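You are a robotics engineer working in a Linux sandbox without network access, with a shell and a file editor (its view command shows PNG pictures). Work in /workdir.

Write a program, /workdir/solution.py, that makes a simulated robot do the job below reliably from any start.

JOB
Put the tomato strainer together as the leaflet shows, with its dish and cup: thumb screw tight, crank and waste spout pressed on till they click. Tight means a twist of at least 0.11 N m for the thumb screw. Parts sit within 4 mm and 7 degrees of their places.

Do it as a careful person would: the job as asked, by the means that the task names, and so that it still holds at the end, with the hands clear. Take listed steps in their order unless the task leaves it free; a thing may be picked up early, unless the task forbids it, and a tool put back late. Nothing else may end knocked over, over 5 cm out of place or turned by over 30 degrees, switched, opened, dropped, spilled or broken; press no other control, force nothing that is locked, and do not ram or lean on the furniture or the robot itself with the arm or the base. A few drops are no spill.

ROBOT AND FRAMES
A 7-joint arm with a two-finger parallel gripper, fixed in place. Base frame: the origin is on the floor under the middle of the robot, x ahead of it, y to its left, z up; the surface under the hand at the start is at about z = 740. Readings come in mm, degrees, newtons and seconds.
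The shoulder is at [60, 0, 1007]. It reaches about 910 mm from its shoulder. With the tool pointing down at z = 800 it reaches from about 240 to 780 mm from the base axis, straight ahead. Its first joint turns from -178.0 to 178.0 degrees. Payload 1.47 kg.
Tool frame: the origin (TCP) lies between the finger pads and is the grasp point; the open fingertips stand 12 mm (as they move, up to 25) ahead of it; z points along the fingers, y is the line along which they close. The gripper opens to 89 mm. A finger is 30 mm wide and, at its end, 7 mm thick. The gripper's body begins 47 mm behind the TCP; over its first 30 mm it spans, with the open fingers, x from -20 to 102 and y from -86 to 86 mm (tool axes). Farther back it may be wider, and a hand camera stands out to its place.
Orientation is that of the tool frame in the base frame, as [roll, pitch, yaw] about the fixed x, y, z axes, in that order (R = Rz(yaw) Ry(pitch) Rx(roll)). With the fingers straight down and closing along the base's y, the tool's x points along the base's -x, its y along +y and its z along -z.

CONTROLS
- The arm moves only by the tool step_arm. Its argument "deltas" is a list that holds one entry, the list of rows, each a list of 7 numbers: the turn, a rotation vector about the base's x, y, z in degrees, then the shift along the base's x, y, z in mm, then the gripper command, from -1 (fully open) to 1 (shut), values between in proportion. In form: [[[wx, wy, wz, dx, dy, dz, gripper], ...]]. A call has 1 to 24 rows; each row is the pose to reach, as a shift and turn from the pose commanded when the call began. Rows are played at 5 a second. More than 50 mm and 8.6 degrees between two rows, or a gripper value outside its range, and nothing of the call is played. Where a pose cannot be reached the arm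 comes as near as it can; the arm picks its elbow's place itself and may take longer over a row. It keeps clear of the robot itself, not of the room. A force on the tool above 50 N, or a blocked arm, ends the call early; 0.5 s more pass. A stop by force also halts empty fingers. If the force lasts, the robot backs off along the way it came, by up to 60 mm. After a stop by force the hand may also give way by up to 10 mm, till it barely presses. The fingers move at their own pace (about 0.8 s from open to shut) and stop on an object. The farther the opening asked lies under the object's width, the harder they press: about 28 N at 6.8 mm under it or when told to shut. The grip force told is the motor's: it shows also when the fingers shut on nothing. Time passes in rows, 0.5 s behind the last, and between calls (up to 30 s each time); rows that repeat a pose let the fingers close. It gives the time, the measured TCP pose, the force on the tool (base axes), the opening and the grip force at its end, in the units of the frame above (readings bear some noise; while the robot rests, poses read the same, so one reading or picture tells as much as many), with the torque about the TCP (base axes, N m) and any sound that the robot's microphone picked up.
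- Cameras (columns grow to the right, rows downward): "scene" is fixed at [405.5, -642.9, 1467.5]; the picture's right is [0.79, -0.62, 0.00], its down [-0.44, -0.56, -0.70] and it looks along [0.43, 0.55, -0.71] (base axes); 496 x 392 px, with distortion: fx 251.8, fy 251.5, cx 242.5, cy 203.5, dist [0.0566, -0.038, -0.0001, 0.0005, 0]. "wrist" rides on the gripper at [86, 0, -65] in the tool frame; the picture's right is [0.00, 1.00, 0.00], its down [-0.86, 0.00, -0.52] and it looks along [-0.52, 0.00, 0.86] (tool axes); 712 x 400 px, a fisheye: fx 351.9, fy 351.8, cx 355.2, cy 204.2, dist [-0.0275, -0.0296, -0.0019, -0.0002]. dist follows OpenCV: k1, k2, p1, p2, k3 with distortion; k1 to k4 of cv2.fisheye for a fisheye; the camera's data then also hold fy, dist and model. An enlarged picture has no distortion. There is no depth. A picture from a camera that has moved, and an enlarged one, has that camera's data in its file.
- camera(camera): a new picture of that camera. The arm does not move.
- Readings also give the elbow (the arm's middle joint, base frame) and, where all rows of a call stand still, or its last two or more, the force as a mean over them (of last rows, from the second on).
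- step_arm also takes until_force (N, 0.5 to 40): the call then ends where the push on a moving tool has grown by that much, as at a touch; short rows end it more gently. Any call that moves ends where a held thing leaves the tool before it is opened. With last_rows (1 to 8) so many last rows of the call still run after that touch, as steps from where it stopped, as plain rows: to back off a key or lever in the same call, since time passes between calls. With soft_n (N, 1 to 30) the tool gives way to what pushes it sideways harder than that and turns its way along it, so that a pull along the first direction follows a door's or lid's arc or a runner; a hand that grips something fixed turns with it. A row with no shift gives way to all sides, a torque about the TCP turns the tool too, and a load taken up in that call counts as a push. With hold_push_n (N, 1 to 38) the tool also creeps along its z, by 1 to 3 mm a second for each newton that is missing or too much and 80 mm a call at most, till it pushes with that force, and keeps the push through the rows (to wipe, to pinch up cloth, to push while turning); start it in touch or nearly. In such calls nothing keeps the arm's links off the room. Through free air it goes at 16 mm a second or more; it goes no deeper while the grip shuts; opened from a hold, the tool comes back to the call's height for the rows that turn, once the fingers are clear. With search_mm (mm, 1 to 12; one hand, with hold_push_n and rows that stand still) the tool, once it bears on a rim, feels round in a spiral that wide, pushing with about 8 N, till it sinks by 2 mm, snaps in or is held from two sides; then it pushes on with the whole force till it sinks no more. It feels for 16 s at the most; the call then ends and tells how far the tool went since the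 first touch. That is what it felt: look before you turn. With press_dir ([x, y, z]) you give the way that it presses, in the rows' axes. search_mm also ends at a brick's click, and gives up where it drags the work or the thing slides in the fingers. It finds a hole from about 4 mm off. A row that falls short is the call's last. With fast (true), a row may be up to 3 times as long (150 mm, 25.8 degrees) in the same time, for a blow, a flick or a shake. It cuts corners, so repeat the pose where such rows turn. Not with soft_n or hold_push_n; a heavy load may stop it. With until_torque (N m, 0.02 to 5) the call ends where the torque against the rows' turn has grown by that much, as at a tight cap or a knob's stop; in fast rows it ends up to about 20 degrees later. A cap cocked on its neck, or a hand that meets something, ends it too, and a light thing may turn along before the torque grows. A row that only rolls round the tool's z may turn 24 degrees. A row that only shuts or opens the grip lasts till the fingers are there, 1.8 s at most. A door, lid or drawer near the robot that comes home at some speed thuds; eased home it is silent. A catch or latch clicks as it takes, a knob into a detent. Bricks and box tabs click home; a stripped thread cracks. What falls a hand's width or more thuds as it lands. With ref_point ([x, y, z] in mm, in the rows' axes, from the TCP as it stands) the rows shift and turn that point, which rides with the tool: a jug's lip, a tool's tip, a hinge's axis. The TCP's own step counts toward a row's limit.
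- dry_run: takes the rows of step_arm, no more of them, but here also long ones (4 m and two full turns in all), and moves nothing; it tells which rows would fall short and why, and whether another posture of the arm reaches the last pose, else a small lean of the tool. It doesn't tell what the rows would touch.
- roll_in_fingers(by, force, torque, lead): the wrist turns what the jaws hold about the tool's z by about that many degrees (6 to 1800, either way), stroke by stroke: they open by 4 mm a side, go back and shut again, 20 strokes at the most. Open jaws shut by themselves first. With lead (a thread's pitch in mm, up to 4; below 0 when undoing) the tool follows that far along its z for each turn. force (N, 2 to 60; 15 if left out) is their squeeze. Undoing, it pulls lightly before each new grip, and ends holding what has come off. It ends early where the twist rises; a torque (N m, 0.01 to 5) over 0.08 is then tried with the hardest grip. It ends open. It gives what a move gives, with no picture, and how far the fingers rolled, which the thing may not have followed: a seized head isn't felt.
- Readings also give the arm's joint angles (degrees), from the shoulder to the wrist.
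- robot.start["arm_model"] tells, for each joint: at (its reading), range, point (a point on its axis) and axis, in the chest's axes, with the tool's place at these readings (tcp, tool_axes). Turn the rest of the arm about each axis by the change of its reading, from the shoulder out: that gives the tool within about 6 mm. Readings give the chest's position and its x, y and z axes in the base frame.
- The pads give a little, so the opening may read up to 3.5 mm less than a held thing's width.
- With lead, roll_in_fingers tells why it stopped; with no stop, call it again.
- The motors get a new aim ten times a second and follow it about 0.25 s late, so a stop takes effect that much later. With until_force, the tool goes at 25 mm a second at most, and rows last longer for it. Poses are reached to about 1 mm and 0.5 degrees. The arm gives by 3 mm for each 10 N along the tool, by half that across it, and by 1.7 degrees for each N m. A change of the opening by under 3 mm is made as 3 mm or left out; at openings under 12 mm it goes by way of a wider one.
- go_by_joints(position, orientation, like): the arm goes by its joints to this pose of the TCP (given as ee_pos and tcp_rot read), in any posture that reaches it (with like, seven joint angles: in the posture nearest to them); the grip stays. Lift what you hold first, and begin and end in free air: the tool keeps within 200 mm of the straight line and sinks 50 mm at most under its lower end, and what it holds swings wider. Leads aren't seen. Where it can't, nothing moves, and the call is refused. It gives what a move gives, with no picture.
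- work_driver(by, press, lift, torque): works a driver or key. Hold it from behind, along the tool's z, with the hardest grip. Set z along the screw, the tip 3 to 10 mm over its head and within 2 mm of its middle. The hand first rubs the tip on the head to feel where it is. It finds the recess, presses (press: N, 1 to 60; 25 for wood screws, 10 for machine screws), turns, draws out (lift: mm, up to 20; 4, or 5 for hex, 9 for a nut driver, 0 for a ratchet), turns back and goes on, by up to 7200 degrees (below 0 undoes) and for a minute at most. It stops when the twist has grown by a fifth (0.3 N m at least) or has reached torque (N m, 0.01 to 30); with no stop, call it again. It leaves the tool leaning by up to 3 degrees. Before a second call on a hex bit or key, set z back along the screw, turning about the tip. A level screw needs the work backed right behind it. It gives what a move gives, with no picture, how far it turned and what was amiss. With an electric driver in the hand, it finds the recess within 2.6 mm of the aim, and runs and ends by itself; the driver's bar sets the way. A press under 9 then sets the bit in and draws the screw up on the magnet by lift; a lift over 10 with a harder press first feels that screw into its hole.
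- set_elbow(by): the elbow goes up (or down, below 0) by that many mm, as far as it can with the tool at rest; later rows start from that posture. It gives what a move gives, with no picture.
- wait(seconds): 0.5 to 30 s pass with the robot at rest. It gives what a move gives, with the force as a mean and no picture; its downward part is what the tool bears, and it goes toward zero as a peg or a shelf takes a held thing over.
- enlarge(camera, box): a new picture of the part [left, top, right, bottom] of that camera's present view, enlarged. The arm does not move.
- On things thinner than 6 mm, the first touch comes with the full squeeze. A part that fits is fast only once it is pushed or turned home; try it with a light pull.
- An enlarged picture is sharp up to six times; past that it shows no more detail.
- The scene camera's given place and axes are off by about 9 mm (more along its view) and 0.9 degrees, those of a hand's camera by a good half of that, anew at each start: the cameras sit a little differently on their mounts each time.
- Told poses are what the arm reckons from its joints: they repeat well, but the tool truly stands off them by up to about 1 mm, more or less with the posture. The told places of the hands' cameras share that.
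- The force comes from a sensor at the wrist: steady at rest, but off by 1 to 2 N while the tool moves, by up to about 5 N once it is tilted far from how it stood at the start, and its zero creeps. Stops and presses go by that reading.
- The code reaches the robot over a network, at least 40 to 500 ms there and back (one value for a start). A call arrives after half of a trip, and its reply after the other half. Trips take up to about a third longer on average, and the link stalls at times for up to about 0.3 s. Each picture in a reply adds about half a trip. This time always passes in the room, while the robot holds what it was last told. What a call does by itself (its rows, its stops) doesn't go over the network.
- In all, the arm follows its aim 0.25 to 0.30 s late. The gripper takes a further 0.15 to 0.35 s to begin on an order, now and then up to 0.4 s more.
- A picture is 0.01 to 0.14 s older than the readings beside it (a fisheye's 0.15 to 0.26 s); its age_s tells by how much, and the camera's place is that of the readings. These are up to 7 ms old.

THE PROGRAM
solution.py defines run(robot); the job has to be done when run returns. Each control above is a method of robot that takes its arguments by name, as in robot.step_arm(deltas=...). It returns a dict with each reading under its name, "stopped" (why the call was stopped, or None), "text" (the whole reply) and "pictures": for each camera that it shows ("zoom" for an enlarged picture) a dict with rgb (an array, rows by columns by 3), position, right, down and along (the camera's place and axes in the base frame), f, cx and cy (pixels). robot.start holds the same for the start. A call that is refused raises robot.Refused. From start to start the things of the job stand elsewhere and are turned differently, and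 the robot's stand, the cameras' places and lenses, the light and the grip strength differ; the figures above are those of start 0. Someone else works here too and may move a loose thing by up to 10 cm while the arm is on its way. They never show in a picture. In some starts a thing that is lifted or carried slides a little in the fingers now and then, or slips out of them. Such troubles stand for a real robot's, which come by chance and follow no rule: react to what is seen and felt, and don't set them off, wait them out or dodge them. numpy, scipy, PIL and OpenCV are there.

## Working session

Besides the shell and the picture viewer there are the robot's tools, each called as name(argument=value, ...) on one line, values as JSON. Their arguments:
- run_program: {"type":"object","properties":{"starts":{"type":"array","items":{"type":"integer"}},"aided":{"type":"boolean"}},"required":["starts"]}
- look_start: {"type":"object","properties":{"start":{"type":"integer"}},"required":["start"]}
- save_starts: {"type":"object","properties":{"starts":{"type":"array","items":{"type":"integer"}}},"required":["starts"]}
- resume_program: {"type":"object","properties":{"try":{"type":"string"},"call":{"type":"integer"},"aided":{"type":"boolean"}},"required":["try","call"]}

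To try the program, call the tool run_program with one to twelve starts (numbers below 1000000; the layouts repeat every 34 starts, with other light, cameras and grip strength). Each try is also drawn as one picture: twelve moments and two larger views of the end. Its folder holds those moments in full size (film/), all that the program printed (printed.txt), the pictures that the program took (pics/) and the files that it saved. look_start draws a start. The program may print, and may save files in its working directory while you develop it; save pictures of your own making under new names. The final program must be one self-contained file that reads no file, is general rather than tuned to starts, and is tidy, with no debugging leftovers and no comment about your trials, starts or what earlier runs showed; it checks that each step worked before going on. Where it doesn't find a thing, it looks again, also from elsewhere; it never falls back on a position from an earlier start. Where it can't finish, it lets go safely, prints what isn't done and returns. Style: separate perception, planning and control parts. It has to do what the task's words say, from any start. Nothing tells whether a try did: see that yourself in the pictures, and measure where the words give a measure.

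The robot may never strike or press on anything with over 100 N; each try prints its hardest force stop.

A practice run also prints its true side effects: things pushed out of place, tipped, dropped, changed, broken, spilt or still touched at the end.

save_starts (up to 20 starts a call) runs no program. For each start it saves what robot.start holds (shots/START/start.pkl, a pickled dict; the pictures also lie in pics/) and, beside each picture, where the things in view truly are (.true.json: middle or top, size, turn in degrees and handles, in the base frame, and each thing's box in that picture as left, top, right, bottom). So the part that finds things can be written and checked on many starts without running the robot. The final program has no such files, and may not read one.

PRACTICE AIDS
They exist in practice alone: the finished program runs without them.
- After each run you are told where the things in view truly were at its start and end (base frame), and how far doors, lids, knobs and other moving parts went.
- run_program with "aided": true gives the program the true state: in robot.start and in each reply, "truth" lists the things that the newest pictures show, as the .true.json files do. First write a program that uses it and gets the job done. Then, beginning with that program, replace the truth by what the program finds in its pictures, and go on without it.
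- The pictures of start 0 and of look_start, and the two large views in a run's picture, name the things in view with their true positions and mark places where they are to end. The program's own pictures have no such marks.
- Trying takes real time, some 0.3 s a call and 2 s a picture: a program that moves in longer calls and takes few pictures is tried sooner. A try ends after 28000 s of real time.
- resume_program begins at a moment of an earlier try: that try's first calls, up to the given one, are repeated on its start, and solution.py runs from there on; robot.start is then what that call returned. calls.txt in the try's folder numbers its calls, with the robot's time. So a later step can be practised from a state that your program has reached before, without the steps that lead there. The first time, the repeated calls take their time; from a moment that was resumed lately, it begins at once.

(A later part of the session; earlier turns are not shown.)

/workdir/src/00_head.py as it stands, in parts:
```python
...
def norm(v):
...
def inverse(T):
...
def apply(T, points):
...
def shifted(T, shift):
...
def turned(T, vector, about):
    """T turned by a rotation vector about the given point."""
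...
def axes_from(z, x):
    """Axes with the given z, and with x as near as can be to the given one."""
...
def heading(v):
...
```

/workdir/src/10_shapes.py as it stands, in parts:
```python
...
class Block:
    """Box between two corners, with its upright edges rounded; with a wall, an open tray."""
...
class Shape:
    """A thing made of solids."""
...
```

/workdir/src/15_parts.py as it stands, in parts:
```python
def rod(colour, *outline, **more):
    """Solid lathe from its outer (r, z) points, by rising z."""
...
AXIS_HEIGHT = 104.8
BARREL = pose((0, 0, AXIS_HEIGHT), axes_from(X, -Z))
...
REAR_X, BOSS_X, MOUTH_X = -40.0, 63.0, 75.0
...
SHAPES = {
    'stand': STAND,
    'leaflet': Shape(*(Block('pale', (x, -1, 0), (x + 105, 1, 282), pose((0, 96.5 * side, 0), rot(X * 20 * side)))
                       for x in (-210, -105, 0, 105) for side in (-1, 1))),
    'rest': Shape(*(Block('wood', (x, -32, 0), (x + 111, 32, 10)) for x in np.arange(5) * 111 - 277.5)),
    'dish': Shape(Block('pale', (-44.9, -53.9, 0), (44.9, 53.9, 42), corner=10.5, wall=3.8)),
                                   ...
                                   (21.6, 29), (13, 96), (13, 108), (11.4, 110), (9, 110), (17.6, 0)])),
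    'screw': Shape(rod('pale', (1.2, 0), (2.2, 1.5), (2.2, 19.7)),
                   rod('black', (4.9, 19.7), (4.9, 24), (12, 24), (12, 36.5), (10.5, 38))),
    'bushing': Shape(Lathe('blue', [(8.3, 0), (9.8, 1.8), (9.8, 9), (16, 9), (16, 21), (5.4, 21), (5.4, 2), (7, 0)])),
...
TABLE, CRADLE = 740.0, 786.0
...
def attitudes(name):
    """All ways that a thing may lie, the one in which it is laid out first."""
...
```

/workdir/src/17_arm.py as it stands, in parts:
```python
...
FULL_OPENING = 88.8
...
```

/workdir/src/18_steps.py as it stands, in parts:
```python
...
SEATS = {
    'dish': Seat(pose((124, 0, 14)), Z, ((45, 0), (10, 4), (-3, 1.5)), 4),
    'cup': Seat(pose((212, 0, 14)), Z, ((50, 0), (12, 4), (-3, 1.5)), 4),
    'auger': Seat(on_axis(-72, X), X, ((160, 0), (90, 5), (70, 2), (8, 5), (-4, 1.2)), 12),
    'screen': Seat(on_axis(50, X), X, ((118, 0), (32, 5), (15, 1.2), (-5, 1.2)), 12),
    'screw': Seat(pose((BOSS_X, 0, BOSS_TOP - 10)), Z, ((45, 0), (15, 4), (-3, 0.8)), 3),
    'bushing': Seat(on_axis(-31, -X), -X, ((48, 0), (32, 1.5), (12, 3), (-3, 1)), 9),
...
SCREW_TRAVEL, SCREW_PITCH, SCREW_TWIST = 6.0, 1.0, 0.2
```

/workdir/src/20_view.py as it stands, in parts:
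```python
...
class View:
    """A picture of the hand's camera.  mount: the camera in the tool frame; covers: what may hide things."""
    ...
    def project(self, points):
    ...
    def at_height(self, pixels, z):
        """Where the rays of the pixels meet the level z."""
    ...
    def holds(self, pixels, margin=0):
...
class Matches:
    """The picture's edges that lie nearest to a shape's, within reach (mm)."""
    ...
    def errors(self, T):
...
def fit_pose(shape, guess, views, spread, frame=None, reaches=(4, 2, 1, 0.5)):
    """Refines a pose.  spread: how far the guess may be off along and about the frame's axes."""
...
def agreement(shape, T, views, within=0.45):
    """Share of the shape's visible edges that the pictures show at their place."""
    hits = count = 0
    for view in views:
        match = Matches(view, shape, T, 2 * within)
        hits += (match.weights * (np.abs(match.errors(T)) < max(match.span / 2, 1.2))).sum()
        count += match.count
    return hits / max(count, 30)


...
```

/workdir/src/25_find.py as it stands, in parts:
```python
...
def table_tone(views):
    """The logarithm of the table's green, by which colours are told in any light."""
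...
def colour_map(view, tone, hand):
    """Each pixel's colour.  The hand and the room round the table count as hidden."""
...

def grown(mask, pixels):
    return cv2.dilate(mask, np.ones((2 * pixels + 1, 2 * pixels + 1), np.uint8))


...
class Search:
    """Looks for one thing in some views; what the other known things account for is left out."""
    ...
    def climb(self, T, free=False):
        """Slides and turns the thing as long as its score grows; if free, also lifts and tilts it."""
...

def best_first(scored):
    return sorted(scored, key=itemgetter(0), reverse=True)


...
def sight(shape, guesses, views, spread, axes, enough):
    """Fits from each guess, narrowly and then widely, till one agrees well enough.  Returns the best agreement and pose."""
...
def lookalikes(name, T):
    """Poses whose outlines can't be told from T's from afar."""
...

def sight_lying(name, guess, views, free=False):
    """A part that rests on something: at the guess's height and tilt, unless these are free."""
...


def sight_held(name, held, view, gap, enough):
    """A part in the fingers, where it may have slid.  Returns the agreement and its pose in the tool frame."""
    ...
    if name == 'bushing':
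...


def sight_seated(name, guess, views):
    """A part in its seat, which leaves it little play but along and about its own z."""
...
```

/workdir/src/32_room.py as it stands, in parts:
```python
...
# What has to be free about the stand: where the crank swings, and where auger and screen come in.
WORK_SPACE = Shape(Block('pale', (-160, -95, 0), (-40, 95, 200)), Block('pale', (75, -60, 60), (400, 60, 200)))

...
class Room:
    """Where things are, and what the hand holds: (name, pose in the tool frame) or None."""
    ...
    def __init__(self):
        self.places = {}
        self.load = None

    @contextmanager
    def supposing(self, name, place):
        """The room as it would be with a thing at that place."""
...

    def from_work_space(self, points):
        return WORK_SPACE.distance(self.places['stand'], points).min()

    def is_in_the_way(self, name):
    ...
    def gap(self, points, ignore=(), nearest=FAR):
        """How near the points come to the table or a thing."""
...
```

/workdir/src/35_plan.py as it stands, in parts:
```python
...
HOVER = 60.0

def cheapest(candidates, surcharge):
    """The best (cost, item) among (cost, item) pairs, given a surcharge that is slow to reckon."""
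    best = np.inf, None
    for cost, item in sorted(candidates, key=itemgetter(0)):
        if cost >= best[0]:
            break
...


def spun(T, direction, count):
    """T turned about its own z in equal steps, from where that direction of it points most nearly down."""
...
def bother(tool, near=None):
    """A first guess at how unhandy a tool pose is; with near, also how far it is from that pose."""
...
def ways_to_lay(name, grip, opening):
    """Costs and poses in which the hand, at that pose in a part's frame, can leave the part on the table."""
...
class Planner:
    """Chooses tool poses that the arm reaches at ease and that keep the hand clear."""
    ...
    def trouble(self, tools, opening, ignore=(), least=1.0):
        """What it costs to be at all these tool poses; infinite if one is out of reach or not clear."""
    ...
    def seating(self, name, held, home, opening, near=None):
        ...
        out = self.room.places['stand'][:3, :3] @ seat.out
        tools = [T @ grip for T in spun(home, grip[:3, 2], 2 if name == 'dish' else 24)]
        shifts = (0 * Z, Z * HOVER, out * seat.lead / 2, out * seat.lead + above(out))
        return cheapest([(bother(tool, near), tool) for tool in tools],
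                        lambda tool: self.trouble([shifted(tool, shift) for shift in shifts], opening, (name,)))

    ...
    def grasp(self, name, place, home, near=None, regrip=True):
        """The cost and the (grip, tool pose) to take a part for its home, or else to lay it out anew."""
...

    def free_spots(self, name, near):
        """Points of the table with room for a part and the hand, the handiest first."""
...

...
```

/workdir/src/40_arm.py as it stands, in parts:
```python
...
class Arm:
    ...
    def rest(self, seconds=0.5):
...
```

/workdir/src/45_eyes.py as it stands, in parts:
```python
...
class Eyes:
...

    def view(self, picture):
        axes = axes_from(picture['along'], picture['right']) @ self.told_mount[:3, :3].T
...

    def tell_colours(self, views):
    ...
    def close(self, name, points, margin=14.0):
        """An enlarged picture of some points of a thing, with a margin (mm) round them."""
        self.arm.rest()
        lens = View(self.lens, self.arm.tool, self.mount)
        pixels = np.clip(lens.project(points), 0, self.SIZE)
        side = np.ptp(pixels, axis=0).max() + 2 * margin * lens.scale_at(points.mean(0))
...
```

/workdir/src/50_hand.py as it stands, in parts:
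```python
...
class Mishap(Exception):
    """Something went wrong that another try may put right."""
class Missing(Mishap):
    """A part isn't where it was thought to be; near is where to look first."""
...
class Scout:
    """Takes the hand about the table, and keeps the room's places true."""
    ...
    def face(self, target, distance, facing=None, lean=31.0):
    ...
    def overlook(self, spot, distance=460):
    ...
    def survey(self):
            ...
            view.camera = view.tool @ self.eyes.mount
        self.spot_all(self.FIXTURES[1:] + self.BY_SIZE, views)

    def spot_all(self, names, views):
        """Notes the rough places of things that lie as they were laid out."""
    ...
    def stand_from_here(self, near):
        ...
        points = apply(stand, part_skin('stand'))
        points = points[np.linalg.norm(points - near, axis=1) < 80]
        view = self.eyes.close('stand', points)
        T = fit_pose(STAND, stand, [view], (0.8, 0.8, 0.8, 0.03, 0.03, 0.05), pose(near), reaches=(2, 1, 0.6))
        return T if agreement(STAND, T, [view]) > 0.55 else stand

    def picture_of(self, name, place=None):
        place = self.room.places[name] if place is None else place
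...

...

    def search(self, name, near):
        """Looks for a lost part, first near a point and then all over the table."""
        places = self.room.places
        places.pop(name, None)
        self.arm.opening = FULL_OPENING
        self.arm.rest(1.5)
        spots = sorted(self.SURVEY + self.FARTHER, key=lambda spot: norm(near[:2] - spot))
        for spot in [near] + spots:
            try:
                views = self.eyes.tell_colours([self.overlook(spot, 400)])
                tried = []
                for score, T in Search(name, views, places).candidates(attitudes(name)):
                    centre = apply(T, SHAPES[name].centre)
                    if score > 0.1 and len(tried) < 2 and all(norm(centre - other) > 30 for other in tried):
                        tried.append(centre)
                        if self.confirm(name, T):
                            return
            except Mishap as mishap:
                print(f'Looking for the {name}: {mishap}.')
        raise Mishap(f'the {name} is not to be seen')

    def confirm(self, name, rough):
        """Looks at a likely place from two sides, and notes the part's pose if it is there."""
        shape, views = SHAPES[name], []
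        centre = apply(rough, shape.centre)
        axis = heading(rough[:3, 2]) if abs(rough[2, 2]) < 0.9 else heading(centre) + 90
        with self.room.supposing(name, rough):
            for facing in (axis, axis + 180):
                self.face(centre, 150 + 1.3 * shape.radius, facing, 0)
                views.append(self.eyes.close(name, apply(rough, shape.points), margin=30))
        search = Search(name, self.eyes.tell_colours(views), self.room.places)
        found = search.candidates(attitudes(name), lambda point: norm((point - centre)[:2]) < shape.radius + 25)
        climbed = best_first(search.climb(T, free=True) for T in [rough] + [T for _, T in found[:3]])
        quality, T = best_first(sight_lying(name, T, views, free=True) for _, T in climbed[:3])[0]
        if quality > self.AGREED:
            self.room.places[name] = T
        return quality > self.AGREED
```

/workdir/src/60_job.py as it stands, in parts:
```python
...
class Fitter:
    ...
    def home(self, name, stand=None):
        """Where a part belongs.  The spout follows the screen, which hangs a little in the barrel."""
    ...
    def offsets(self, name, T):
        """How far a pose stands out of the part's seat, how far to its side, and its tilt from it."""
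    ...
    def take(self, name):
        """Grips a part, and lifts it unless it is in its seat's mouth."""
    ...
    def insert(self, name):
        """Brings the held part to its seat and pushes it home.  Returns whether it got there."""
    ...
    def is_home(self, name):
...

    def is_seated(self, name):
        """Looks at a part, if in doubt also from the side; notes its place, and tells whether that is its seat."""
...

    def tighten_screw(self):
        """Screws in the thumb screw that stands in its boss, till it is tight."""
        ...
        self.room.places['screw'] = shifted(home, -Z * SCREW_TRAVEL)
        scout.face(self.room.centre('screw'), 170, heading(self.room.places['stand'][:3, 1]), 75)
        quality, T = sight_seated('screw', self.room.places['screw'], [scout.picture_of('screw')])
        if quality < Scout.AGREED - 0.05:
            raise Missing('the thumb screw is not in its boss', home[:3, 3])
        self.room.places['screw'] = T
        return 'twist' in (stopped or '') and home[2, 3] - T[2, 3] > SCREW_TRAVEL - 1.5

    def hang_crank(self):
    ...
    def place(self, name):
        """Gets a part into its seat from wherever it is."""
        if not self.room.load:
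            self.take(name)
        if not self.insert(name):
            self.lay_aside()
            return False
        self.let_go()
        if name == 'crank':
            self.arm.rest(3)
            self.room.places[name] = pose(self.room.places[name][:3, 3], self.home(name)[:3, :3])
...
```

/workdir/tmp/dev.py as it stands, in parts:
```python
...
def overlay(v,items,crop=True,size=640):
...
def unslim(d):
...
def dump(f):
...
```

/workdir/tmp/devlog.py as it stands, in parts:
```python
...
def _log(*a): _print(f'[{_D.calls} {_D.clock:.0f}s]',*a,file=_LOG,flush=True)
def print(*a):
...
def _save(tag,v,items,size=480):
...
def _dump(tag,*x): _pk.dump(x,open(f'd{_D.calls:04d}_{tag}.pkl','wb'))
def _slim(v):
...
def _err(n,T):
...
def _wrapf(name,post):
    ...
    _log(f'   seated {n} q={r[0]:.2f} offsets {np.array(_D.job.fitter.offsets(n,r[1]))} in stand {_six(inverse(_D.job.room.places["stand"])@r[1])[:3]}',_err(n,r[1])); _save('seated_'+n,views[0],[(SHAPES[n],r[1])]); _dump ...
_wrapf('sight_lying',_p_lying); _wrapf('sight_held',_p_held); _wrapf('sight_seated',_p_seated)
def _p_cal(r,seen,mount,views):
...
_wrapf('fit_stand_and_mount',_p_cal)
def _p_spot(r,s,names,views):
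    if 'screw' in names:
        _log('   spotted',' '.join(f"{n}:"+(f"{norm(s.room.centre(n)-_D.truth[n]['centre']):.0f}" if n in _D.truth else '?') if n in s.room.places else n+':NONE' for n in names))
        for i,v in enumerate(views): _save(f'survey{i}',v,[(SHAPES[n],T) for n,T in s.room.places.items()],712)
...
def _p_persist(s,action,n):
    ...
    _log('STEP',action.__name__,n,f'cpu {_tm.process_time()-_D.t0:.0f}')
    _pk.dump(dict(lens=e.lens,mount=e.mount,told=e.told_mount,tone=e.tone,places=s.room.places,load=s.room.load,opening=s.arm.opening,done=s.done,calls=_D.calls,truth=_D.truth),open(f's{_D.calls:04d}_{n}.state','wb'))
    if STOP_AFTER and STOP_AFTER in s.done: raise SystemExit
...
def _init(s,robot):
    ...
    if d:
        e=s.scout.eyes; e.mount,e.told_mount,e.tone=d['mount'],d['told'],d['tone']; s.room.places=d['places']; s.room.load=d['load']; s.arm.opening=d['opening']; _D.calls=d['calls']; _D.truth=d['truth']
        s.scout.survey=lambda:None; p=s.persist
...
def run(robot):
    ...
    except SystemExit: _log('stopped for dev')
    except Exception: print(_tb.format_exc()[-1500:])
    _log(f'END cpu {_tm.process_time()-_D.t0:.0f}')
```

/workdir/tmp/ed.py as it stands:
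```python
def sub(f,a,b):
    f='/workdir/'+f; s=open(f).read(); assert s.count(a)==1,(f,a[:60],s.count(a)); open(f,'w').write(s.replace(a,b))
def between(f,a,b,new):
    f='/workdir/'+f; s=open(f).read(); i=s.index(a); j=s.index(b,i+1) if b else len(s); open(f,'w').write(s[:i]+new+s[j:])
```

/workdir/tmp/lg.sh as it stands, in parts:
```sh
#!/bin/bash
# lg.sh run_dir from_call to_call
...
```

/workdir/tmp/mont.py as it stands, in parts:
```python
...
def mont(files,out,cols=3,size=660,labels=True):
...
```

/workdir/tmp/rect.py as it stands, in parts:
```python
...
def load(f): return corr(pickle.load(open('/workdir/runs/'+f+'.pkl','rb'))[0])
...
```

View /workdir/tmp/m.png

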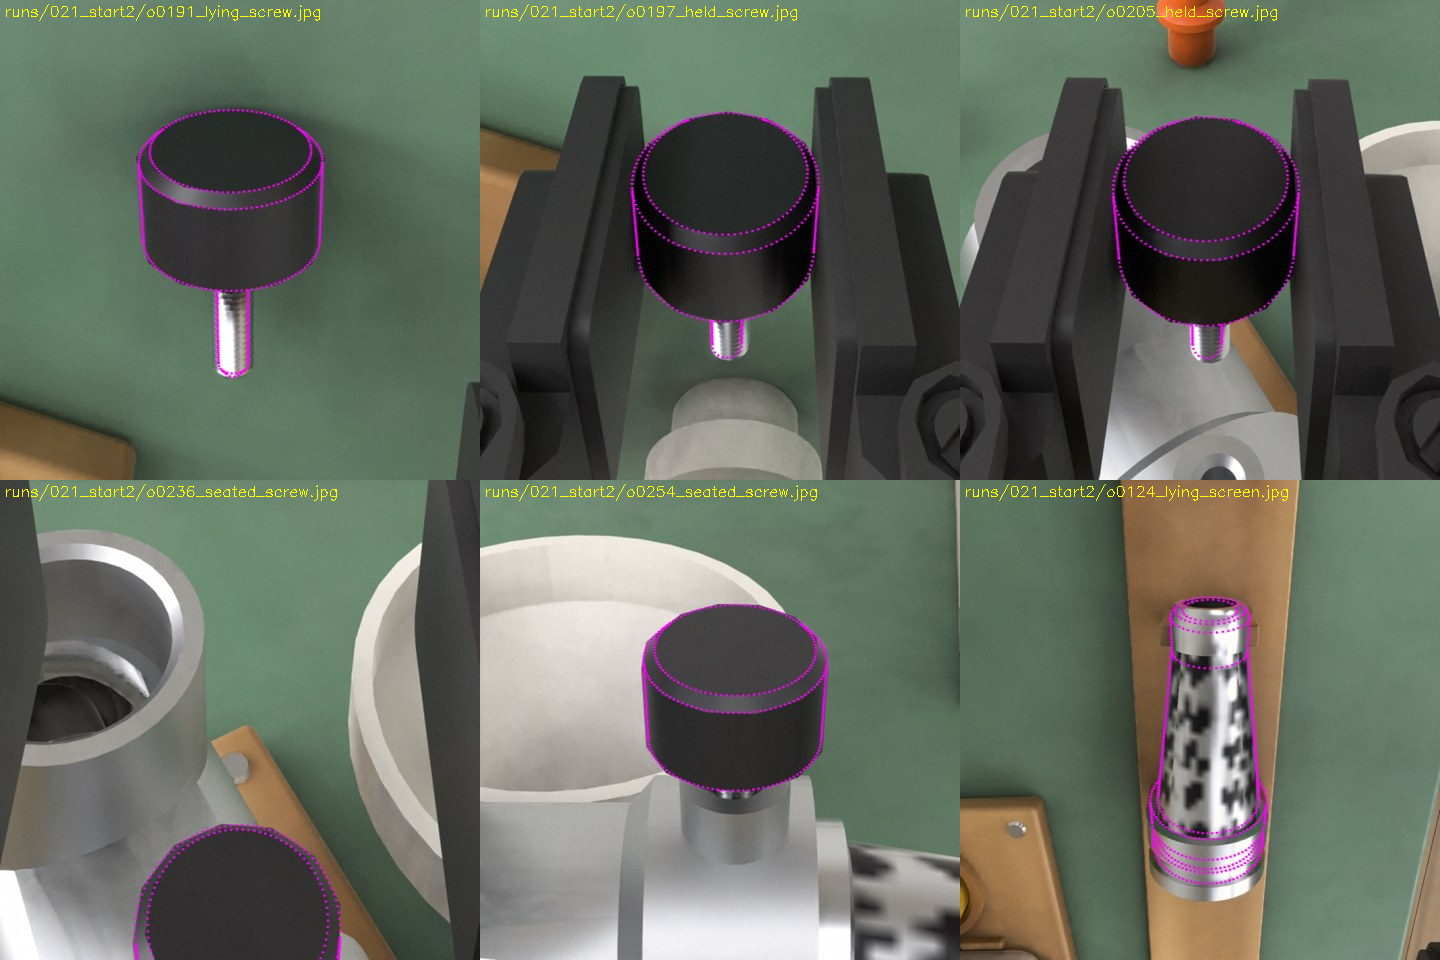

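```bash
cd /workdir/tmp && cat > t2.py <<'E'
from dev import *
from scipy.optimize import least_squares
data=[]
for s,zs in ((1,740.4),(2,741.0),(7,740.3)):
    for f in sorted(glob.glob(f'/workdir/runs/021_start{s}/d*_lying_screw.pkl')): data.append(('lying',zs,*dump(f)))
print(len(data))
def mk(p):
    r,z0,z1,c,rs,rn=p
    return Shape(rod('pale',(rs-1,0),(rs,1.2),(rs,19.7)),rod('black',(rn,19.7),(rn,z0),(r,z0),(r,z1-c),(r-c,z1)))
for r in (12,12.2,12.35,12.5,12.7):
  for rs in (2.2,2.6,2.9):
    sh=mk((r,24,38,1.5,rs,4.9)); out=[]
    for k,zs,g,vs,res in data:
        T=fit_pose(sh,res[1],vs,(5,5,5,.5,.5,5),reaches=(1.5,.8,.5,.5)); out.append((agreement(sh,T,vs,0.25),apply(T,sh.centre)[2]-zs))
    print(r,rs,np.array(out).T.round(2).tolist())
E
python3 t2.py; cd ..; python3 - <<'E'
import sys; sys.path.insert(0,'/workdir/tmp')
from dev import *
ims=[]
for f in ['021_start1/d0133_lying_screw','021_start7/d0131_lying_screw','021_start1/d0174_seated_screw']:
    g,vs,r=dump('runs/'+f+'.pkl'); ims.append(overlay(vs[0],[(SHAPES['screw'],r[1])],size=520))
mont(ims,'tmp/m.png',3,520)
E
```

```text
4
12 2.2 [[0.75, 0.84, 0.69, 0.79], [13.27, 13.68, 13.37, 14.71]]
12 2.6 [[0.85, 0.83, 0.76, 0.83], [13.45, 13.24, 12.7, 14.55]]
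12 2.9 [[0.85, 0.78, 0.8, 0.82], [13.18, 12.99, 12.9, 13.89]]
12.2 2.2 [[0.78, 0.82, 0.69, 0.75], [11.88, 11.91, 12.27, 12.8]]
12.2 2.6 [[0.84, 0.83, 0.77, 0.83], [12.5, 11.98, 11.64, 12.75]]
12.2 2.9 [[0.81, 0.77, 0.82, 0.87], [11.99, 11.79, 11.28, 12.46]]
12.35 2.2 [[0.82, 0.78, 0.69, 0.73], [10.98, 10.81, 12.19, 11.38]]
12.35 2.6 [[0.81, 0.78, 0.75, 0.82], [11.53, 11.33, 11.43, 11.2]]
12.35 2.9 [[0.72, 0.75, 0.83, 0.85], [11.4, 10.97, 11.06, 11.25]]
12.5 2.2 [[0.8, 0.77, 0.65, 0.72], [10.46, 10.41, 10.41, 9.75]]
12.5 2.6 [[0.82, 0.74, 0.74, 0.8], [10.63, 10.62, 10.83, 9.76]]
12.5 2.9 [[0.73, 0.65, 0.81, 0.86], [10.27, 10.38, 10.77, 10.09]]
12.7 2.2 [[0.68, 0.67, 0.63, 0.65], [9.18, 9.41, 11.24, 7.68]]
12.7 2.6 [[0.77, 0.64, 0.66, 0.75], [8.86, 8.57, 10.49, 7.36]]
12.7 2.9 [[0.69, 0.6, 0.74, 0.67], [9.41, 9.66, 9.96, 8.85]]
```

View /workdir/tmp/m.png

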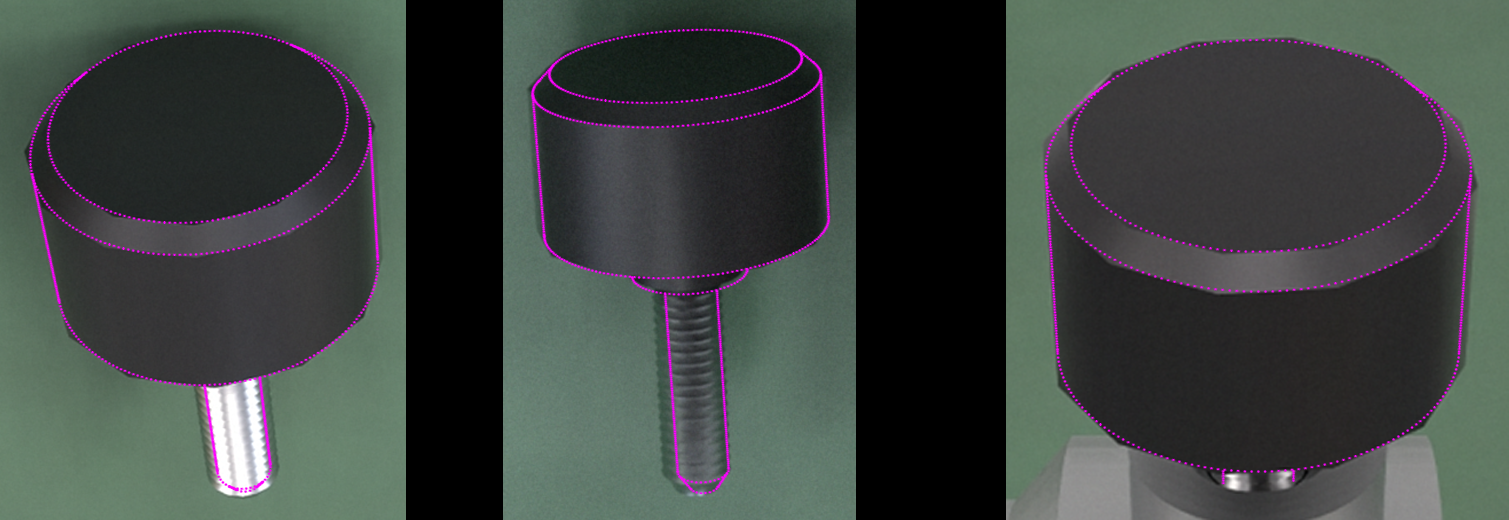

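```bash
cd /workdir && python3 - <<'E'
import sys; sys.path.insert(0,'/workdir/tmp')
from ed import *
sub('src/15_parts.py',"""rod('pale', (1.2, 0), (2.2, 1.5), (2.2, 19.7)),
                   rod('black', (4.9, 19.7), (4.9, 24), (12, 24), (12, 36.5), (10.5, 38))),""","""rod('pale', (2, 0), (2.8, 1), (2.8, 19.7), smooth=(1,)),
                   rod('black', (4.9, 19.7), (4.9, 24), (12.2, 24), (12.2, 36.5), (10.7, 38))),""")
sub('src/18_steps.py',"((45, 0), (15, 4), (-3, 0.8)), 3),","((45, 0), (15, 4), (-2, 0.8)), 8),")
sub('src/32_room.py',"WORK_SPACE = Shape(Block('pale', (-160, -95, 0), (-40, 95, 200)), Block('pale', (75, -60, 60), (400, 60, 200)))",
 "WORK_SPACE = Shape(rod('pale', (88, -158), (88, -65), place=BARREL), rod('pale', (45, MOUTH_X), (45, 400), place=BARREL))")
sub('src/32_room.py',"""        self.load = None

    @context""","""        self.load = None
        self.table = None

    @context""")
sub('src/32_room.py',"""    def from_work_space(""","""    def from_table_edge(self, point):
        return cv2.pointPolygonTest(self.table, (float(point[0]), float(point[1])), True)

    def from_work_space(""")
sub('src/25_find.py','def grown(','''def table_outline(views):
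    """The corners of as much of the table top as the views show."""
    points = []
    for view in views:
        _, labels, stats, _ = cv2.connectedComponentsWithStats(cv2.erode(np.uint8(view.colours == 0), np.ones((9, 9))))
        if len(stats) > 1:
            points.append(view.at_height(np.argwhere(labels == 1 + stats[1:, 4].argmax())[::20, ::-1], TABLE))
    points = np.vstack(points)[:, :2]
    return cv2.convexHull(np.float32(points[np.linalg.norm(points, axis=1) < 1300]))


def grown(''')
between('src/25_find.py','def sight_lying','def sight_held','''def level_axes(T):
    return axes_from(Z, T[:3, 2] if abs(T[2, 2]) < 0.9 else X)


def sight_lying(name, guess, views):
    """A part that rests on something, at the guess's height and tilt."""
    spread = (10, 10, 0.6, 30 if name == 'auger' else 0.5, 0.5, 10)
    return sight(SHAPES[name], lookalikes(name, guess), views, spread, level_axes(guess), enough=1)


def sight_anyhow(name, guesses, views):
    """A part that may lie in any way: the best fit is nudged and made again as long as that helps."""
    shape, spread = SHAPES[name], (10, 10, 8, 30 if name == 'auger' else 10, 10, 10)
    best = best_first(sight(shape, lookalikes(name, T), views, spread, level_axes(T), 0.85) for T in guesses)[0]
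    for _ in range(4):
        quality, T = best
        nudges = [side * step for step in (*level_axes(T).T * 5, T[:3, 2] * 12) for side in (1, -1)]
        best = best_first([best, sight(shape, [shifted(T, nudge) for nudge in nudges], views, spread, level_axes(T), 0.85)])[0]
        if best[0] < quality + 0.02:
            break
    return best


''')
sub('src/35_plan.py','''def cheapest(candidates, surcharge):
    """The best (cost, item) among (cost, item) pairs, given a surcharge that is slow to reckon."""''','''def cheapest(candidates, surcharge, least=0.0):
    """The best (cost, item) among (cost, item) pairs, given a surcharge that is slow to reckon and seldom under least."""''')
sub('src/35_plan.py',"if cost >= best[0]:","if cost + least >= best[0]:")
sub('src/35_plan.py',"""        tools = [T @ grip for T in spun(home, grip[:3, 2], 2 if name == 'dish' else 24)]
""","""        tools = [T @ grip for T in spun(home, grip[:3, 2], 2 if name == 'dish' else 24)
                 if name != 'crank' or T[2, 0] < 0.3]  # a crank that points up would stay up
""")
between('src/35_plan.py','    def free_spots',None,'''    def free_spots(self, name, radius, near):
        """Costs and points of the table with room for a part's radius and for the hand; a few, well apart."""
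        room, spots, picked = self.room, [], []
        for x, y in product(range(0, 900, 25), range(-800, 900, 25)):
            spot, wanted = np.array([x, y, TABLE + 8]), radius + 60
            if 380 < norm(spot[:2]) < 830 and room.from_table_edge(spot) > radius + 70:
                free = min(room.gap(spot[None], ('table', name), wanted),
                           room.from_work_space([spot + Z * AXIS_HEIGHT]) + 10)
                if free > radius + 18:
                    far = norm(spot[:2])
                    spots.append((0.04 * abs(far - 560) + 0.15 * max(far - 720, 0) + 0.05 * norm(spot - near)
                                  + 0.7 * (wanted - free), spot))
        for cost, spot in sorted(spots, key=itemgetter(0)):
            if len(picked) < 5 and all(norm(spot - other) > 90 for _, other in picked):
                picked.append((cost, spot))
        return picked

    def laying(self, name, held, near, home, opening):
        """The tool pose that lays a part, held so, on the table where it is handy; or None."""
        grip, shape, candidates = inverse(held), SHAPES[name], []
        for unhandy, way in ways_to_lay(name, grip, opening):
            centre = apply(way, shape.centre)
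            radius = np.linalg.norm((apply(way, shape.points) - centre)[:, :2], axis=1).max()
            for (cost, spot), yaw in product(self.free_spots(name, radius, near), range(0, 360, 30)):
                T = shifted(turned(way, Z * yaw, centre), (spot - centre) * (1, 1, 0))
                candidates.append((cost + unhandy + 3 * bother(T @ grip), T))

        def surcharge(T):
            cost = self.trouble([shifted(T @ grip, Z * lift) for lift in (0, HOVER)], opening, (name,))
            return cost if cost == np.inf else cost + min(self.grasp(name, T, home, regrip=False)[0], self.REGRIP)

        T = cheapest(candidates, surcharge, least=25)[1]
        return None if T is None else T @ grip


''')
sub('src/50_hand.py',"""        self.spot_all(self.FIXTURES[1:] + self.BY_SIZE, views)
""","""        self.room.table = table_outline(views)
        self.spot_all(self.FIXTURES[1:] + self.BY_SIZE, views)
""")
sub('src/50_hand.py',"""        points = points[np.linalg.norm(points - near, axis=1) < 80]
        view = self.eyes.close('stand', points)
""","""        distances = np.linalg.norm(points - near, axis=1)
        view = self.eyes.close('stand', points[distances < distances.min() + 70])
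""")
between('src/50_hand.py','    def search(',None,'''    def search(self, name, near):
        """Looks for a lost part, first near a point and then all over the table."""
        room = self.room
        self.arm.opening = FULL_OPENING
        self.arm.rest(1.5)
        for spot in [near] + sorted(self.SURVEY + self.FARTHER, key=lambda spot: norm(near[:2] - spot)):
            try:
                search = Search(name, self.eyes.tell_colours([self.overlook(spot, 400)]), room.places)
                tried = []
                for score, T in search.candidates(attitudes(name), lambda point: room.from_table_edge(point) > -30):
                    centre = apply(T, SHAPES[name].centre)
                    if score > 0.15 and len(tried) < 2 and all(norm(centre - other) > 50 for other in tried):
                        tried.append(centre)
                        if self.confirm(name, T):
                            return
            except Mishap as mishap:
                print(f'Looking for the {name}: {mishap}.')
        raise Mishap(f'the {name} is not to be seen')

    def confirm(self, name, rough):
        """Looks at a likely place from two sides, and notes the part's pose if it is there."""
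        shape, views = SHAPES[name], []
        centre = apply(rough, shape.centre)
        with self.room.supposing(name, rough):
            for side in (-70, 70):
                self.face(centre, 150 + 1.3 * shape.radius, heading(centre) + side, 0)
                views.append(self.eyes.close(name, apply(rough, shape.points), margin=30))
        search = Search(name, self.eyes.tell_colours(views), self.room.places)
        found = search.candidates(attitudes(name), lambda point: norm((point - centre)[:2]) < shape.radius + 25)
        guesses = [rough] + [T for _, T in found[:3]]
        climbed = best_first(search.climb(T, free=True) for T in guesses)
        quality, T = sight_anyhow(name, guesses + [T for _, T in climbed[:2]], views)
        if quality > self.AGREED + 0.1:
            self.room.places[name] = T
        return name in self.room.places


''')
sub('src/50_hand.py',"""    def picture_of(""","""    def sees(self, name):
        \"\"\"Whether the whole of a thing lies within the picture from here.\"\"\"
        lens = self.eyes.lens_here()
        return lens.holds(lens.project(apply(self.room.places[name], SHAPES[name].points)), 5).mean() > 0.8

    def picture_of(""")
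sub('src/45_eyes.py',"""        lens = View(self.lens, self.arm.tool, self.mount)
""","""        lens = self.lens_here()
""")
sub('src/45_eyes.py',"""    def view(self""","""    def lens_here(self):
        return View(self.lens, self.arm.tool, self.mount)

    def view(self""")
between('src/60_job.py','    def is_seated','    def tighten_screw','''    def look_at_seat(self, name, lean):
        """A picture of a part at the stand, taken from the robot's side."""
        distance = 150 + 1.3 * SHAPES[name].radius
        self.scout.face(self.room.centre(name), distance, heading(self.room.places['stand'][:3, 1]), lean)
        return self.scout.picture_of(name)

    def measure(self, name, views):
        """Notes the place of a part at the stand."""
        quality, T = sight_seated(name, self.room.places[name], views)
        if quality > Scout.AGREED:
            self.room.places[name] = T
        return quality > Scout.AGREED

    def is_seated(self, name):
        """Looks at a part from here, if in doubt also from other sides, and tells whether it is in its seat."""
        views = [self.scout.picture_of(name)] if self.scout.sees(name) else []
        seen = False
        for lean in (65, 20, None):
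            seen = bool(views) and self.measure(name, views)
            if seen and self.is_home(name):
                return True
            if lean:
                views.append(self.look_at_seat(name, lean))
        if not seen:
            raise Missing(f'the {name} has not stayed in its place', self.room.centre(name))
        return False

''')
sub('src/60_job.py','''        scout.face(self.room.centre('screw'), 170, heading(self.room.places['stand'][:3, 1]), 75)
        quality, T = sight_seated('screw', self.room.places['screw'], [scout.picture_of('screw')])
        if quality < Scout.AGREED - 0.05:
            raise Missing('the thumb screw is not in its boss', home[:3, 3])
        self.room.places['screw'] = T
        return 'twist' in (stopped or '') and home[2, 3] - T[2, 3] > SCREW_TRAVEL - 1.5
''','''        if not self.measure('screw', [self.look_at_seat('screw', lean) for lean in (90, 50)]):
            raise Missing('the thumb screw is not in its boss', home[:3, 3])
        return 'twist' in (stopped or '') and self.offsets('screw', self.room.places['screw'])[0] < 1.7 - SCREW_TRAVEL
''')
sub('src/60_job.py',"""        if not self.room.load:
            self.take(name)
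        if not self.insert(name):""","""        if not self.room.load:
            if name == 'spout':
                self.measure('screen', [self.look_at_seat('screen', lean) for lean in (75, 20)])
            self.take(name)
        if not self.insert(name):""")
sub('src/60_job.py',"self.arm.rest(3)","self.arm.rest(8)")
sub('tmp/devlog.py',"_wrapf('sight_lying',_p_lying);","""def _p_any(r,n,guesses,views):
    _log(f'   anyhow {n} q={r[0]:.2f} z {r[1][:3,2].round(2).tolist()}',_err(n,r[1])); _dump('any_'+n,guesses,[_slim(v) for v in views],r)
    for i,v in enumerate(views): _save(f'any{i}_'+n,v,[(SHAPES[n],r[1])])
_wrapf('sight_anyhow',_p_any); _wrapf('sight_lying',_p_lying);""")
sub('tmp/devlog.py',"places=s.room.places,load","table=s.room.table,places=s.room.places,load")
sub('tmp/devlog.py',"s.room.places=d['places'];","s.room.places=d['places']; s.room.table=d['table'];")
sub('tmp/devlog.py',"def _p_spot(r,s,names,views):\n    if 'screw' in names:","def _p_spot(r,s,names,views):\n    if 'screw' in names:\n        _log('   table',s.room.table[:,0].min(0),s.room.table[:,0].max(0))")
sub('tmp/devlog.py',"_tb.format_exc()[-1500:]","'Traceback '+_tb.format_exc()[-900:]")
E
cd tmp; cat > t3.py <<'E'
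from dev import *
for c in (124,130,139,145,154):
    g,vs,r=dump(f'/workdir/runs/021_start2/d{c:04d}_lying_screen.pkl'); t0=time.time()
    q,T=sight_anyhow('screen',[g],vs); print(c,round(r[0],2),'->',round(q,2),apply(T,SHAPES['screen'].centre),f'{time.time()-t0:.1f}s')
vs,P,tr=pickle.load(open('/workdir/runs/021_start7/d0027_survey.pkl','rb')); vs=[unslim(v) for v in vs]; tone=table_tone(vs)
for v in vs: v.colours=colour_map(v,tone,v.covers[0][0])
room=Room(); room.table=table_outline(vs); print(room.table[:,0].round()[::2].tolist()); room.places=P; pl=Planner(room)
for n in ('plunger','hopper'):
    print(n,room.is_in_the_way(n)); t0=time.time(); home=P['stand']@SEATS[n].home; c,(g,T)=pl.grasp(n,P[n],home); L=pl.laying(n,inverse(g.tool),T[:3,3],home,g.opening); print(T[:3,3],L[:3,3],time.time()-t0)
E
python3 t3.py
```

```text
124 0.43 -> 0.47 [466.62 -77.37 783.79] 3.4s
130 0.35 -> 0.36 [464.72 -75.72 767.39] 1.7s
139 0.45 -> 0.5 [466.06 -81.16 785.23] 2.9s
145 0.38 -> 0.41 [467.21 -88.   758.49] 3.0s
154 0.3 -> 0.41 [469.16 -49.13 804.65] 4.2s
[[1124.0, 345.0], [935.0, 717.0], [439.0, 733.0], [418.0, 726.0], [414.0, 665.0], [411.0, 314.0], [412.0, -389.0], [415.0, -565.0], [426.0, -624.0], [465.0, -629.0], [598.0, -632.0], [700.0, -631.0], [796.0, -625.0], [890.0, -599.0], [927.0, -563.0]]
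plunger True
[666.31 268.92 875.91] [599.04 349.45 875.91] 2.3554909229278564
hopper False
[737.25  77.66 833.89] [676.5  322.   833.89] 2.8299572467803955
```

```bash
cd /workdir && python3 - <<'E'
import sys; sys.path.insert(0,'/workdir/tmp')
from ed import *
sub('src/20_view.py','''    """Share of the shape's visible edges that the pictures show at their place."""
    hits = count = 0
    for view in views:
        match = Matches(view, shape, T, 2 * within)
        hits += (match.weights * (np.abs(match.errors(T)) < max(match.span / 2, 1.2))).sum()
''','''    """Share of the shape's visible edges that the pictures show at their place; each may be shifted a little."""
    hits = count = 0
    for view in views:
        here = fit_pose(shape, T, [view], (0.3, 0.3, 0.3, 0.01, 0.01, 0.01), reaches=(1.2, 0.6)) if len(views) > 1 else T
        match = Matches(view, shape, here, 2 * within)
        hits += (match.weights * (np.abs(match.errors(here)) < max(match.span / 2, 1.2))).sum()
''')
E
cd tmp; cat > t3.py <<'E'
from dev import *
ims=[]
for c in (124,130,139,145,154):
    g,vs,r=dump(f'/workdir/runs/021_start2/d{c:04d}_lying_screen.pkl'); t0=time.time()
    q,T=sight_anyhow('screen',[g],vs); print(c,round(r[0],2),'->',round(q,2),apply(T,SHAPES['screen'].centre),T[:3,2],f'{time.time()-t0:.1f}s')
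    if c in (124,130): ims+=[overlay(v,[(SHAPES['screen'],T)],size=400) for v in vs]
mont(ims,'/workdir/tmp/m.png',4,400)
E
python3 t3.py
```

```text
124 0.43 -> 0.45 [466.62 -77.37 783.79] [-0.04 -0.98  0.18] 2.2s
130 0.35 -> 0.37 [464.72 -75.72 767.39] [-0.05 -1.    0.01] 2.4s
139 0.45 -> 0.89 [466.26 -78.58 787.03] [-0.04 -1.    0.01] 7.8s
145 0.38 -> 0.41 [467.21 -88.   758.49] [-0.04 -1.    0.  ] 4.2s
154 0.3 -> 0.4 [469.16 -49.13 804.65] [ 0.01 -0.01  1.  ] 5.3s
```

View /workdir/tmp/m.png

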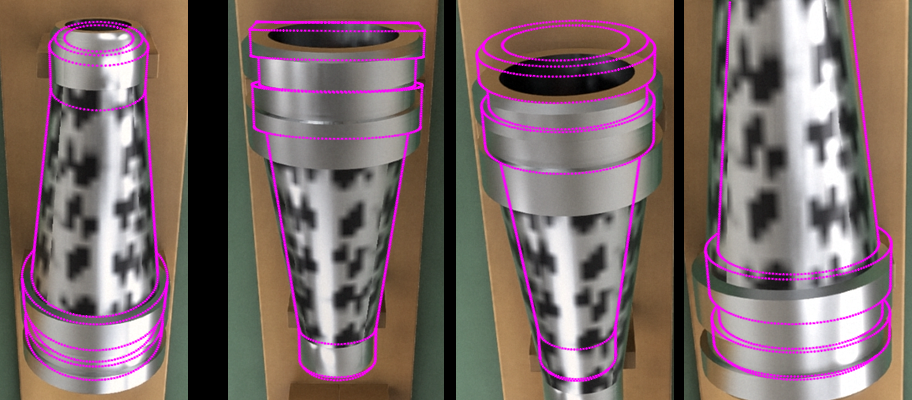

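```bash
cd /workdir && python3 - <<'E'
import sys; sys.path.insert(0,'/workdir/tmp')
from ed import *
between('src/25_find.py','def sight_anyhow','def sight_held','''def sight_anyhow(name, guesses, views):
    """A part that may lie in any way: the best fits are nudged and made again as long as that helps."""
    shape, spread = SHAPES[name], (10, 10, 8, 30 if name == 'auger' else 10, 10, 10)
    best = 0.0, guesses[0]
    for fit in best_first(sight_lying(name, T, views) for T in guesses)[:3]:
        for _ in range(4):
            quality, T = fit
            axes, centre = level_axes(T), apply(T, shape.centre)
            nudged = [T] + [shifted(T, side * step) for step in (*axes.T * 6, T[:3, 2] * 14) for side in (1, -1)]
            nudged += [turned(T, side * 9 * axis, centre) for axis in axes.T[1:] for side in (1, -1)]
            fit = best_first([fit, sight(shape, nudged, views, spread, axes, enough=0.8)])[0]
            if fit[0] < quality + 0.02 or fit[0] > 0.8:
                break
        best = best_first([best, fit])[0]
        if best[0] > 0.65:
            break
    return best


''')
E
cd tmp; cat > t3.py <<'E'
from dev import *
vs,P,tr=pickle.load(open('/workdir/runs/021_start2/d0027_survey.pkl','rb')); vs=[unslim(v) for v in vs]; tone=table_tone(vs)
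for n in ('dish','cup','auger'): P[n]=P['stand']@SEATS[n].home
P.pop('screen'); name='screen'; shape=SHAPES[name]
for c in (124,130,139,145,154):
    rough,views,r=dump(f'/workdir/runs/021_start2/d{c:04d}_lying_screen.pkl'); t0=time.time(); centre=apply(rough,shape.centre)
    for v in views: v.colours=colour_map(v,tone,v.covers[0][0])
    search=Search(name,views,P)
    found=search.candidates(attitudes(name), lambda point: norm((point - centre)[:2]) < shape.radius + 25)
    print([(round(float(s),2),apply(T,shape.centre).round().tolist()) for s,T in found[:5]],f'{time.time()-t0:.1f}s')
    guesses=[rough]+[T for _,T in found[:3]]
    climbed=best_first(search.climb(T,free=True) for T in guesses)
    q,T=sight_anyhow(name,guesses+[T for _,T in climbed[:2]],views); print(c,'->',round(q,2),apply(T,shape.centre),T[:3,2],f'{time.time()-t0:.1f}s')
    if c==124:
        pal=np.array([(60,120,60),(40,90,160),(0,100,255),(0,220,220),(255,0,0),(0,0,0),(230,230,230),(128,0,128)],np.uint8)
        mont([x for v in views for x in (v.rgb[:,:,::-1].copy(),pal[v.colours])],'/workdir/tmp/m.png',4,350)
E
python3 t3.py
```

```text
[(0.67, [465.0, -78.0, 786.0]), (0.66, [466.0, -78.0, 786.0]), (0.66, [467.0, -63.0, 795.0]), (0.66, [466.0, -63.0, 795.0]), (0.66, [465.0, -86.0, 761.0])] 0.8s
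124 -> 0.89 [465.96 -78.81 787.07] [-0.04 -1.    0.01] 2.9s
[(0.71, [464.0, -89.0, 765.0]), (0.71, [464.0, -89.0, 765.0]), (0.7, [465.0, -88.0, 761.0]), (0.7, [467.0, -57.0, 795.0]), (0.7, [464.0, -89.0, 761.0])] 1.7s
130 -> 0.89 [466.33 -78.47 787.  ] [-0.04 -1.    0.01] 23.2s
[(0.68, [466.0, -78.0, 786.0]), (0.68, [465.0, -78.0, 786.0]), (0.67, [466.0, -83.0, 765.0]), (0.67, [465.0, -85.0, 761.0]), (0.66, [467.0, -62.0, 795.0])] 1.0s
139 -> 0.89 [466.27 -78.58 787.03] [-0.04 -1.    0.01] 2.9s
[(0.71, [465.0, -88.0, 765.0]), (0.71, [465.0, -87.0, 761.0]), (0.71, [466.0, -58.0, 795.0]), (0.71, [466.0, -87.0, 765.0]), (0.7, [465.0, -88.0, 761.0])] 0.8s
145 -> 0.41 [466.84 -87.39 764.16] [-0.04 -1.   -0.01] 8.1s
[(0.71, [465.0, -81.0, 765.0]), (0.7, [467.0, -50.0, 795.0]), (0.7, [468.0, -50.0, 795.0]), (0.7, [464.0, -82.0, 761.0]), (0.7, [465.0, -78.0, 786.0])] 0.8s
154 -> 0.45 [465.62 -81.3  772.68] [-0.03 -0.94  0.33] 13.6s
```

View /workdir/tmp/m.png

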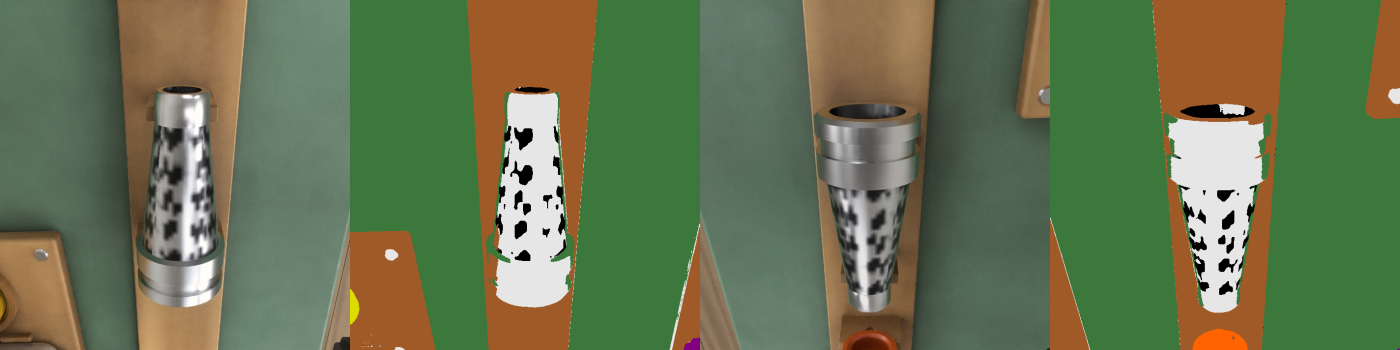

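```bash
cd /workdir && python3 - <<'E'
import sys; sys.path.insert(0,'/workdir/tmp')
from ed import *
sub('src/50_hand.py',"for side in (-70, 70):","for side in (-90, 0, 90):")
sub('src/50_hand.py','from two sides, and','from three sides, and')
between('src/50_hand.py',"        search = Search(name, self.eyes.tell_colours(views), self.room.places)\n        found","        if quality > self.AGREED + 0.1","""        search = Search(name, self.eyes.tell_colours(views), self.room.places)
        quality, T = sight_anyhow(name, search.guesses_round(rough, attitudes(name)), views)
""")
sub('src/25_find.py','''

def best_first(''','''
    def guesses_round(self, rough, ways):
        """The likeliest pose near a rough one for each way to lie, and some that are lifted or tilted."""
        centre = apply(rough, self.shape.centre)
        found = [self.candidates([way], lambda point: norm((point - centre)[:2]) < self.shape.radius + 25) for way in ways]
        guesses = [rough] + [some[0][1] for some in found if some]
        return guesses + [T for _, T in best_first(self.climb(T, free=True) for T in guesses)[:2]]


def best_first(''')
s=open('/workdir/tmp/t3.py').read()
i=s.index('    found=search'); s=s[:i]+"    q,T=sight_anyhow(name,search.guesses_round(rough,attitudes(name)),views); print(c,'->',round(q,2),apply(T,shape.centre),T[:3,2],f'{time.time()-t0:.1f}s')\n"
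open('/workdir/tmp/t3.py','w').write(s)
E
cd tmp; python3 t3.py; cd ..; ./build.sh tmp/devlog.py
```

```text
124 -> 0.89 [465.96 -78.81 787.07] [-0.04 -1.    0.01] 6.8s
130 -> 0.9 [465.96 -78.44 786.98] [-0.04 -1.    0.01] 5.5s
139 -> 0.89 [466.27 -78.58 787.03] [-0.04 -1.    0.01] 4.2s
145 -> 0.9 [466.19 -78.25 786.78] [-0.04 -1.    0.01] 4.9s
154 -> 0.87 [466.2  -78.74 787.03] [-0.04 -1.    0.01] 4.0s
```

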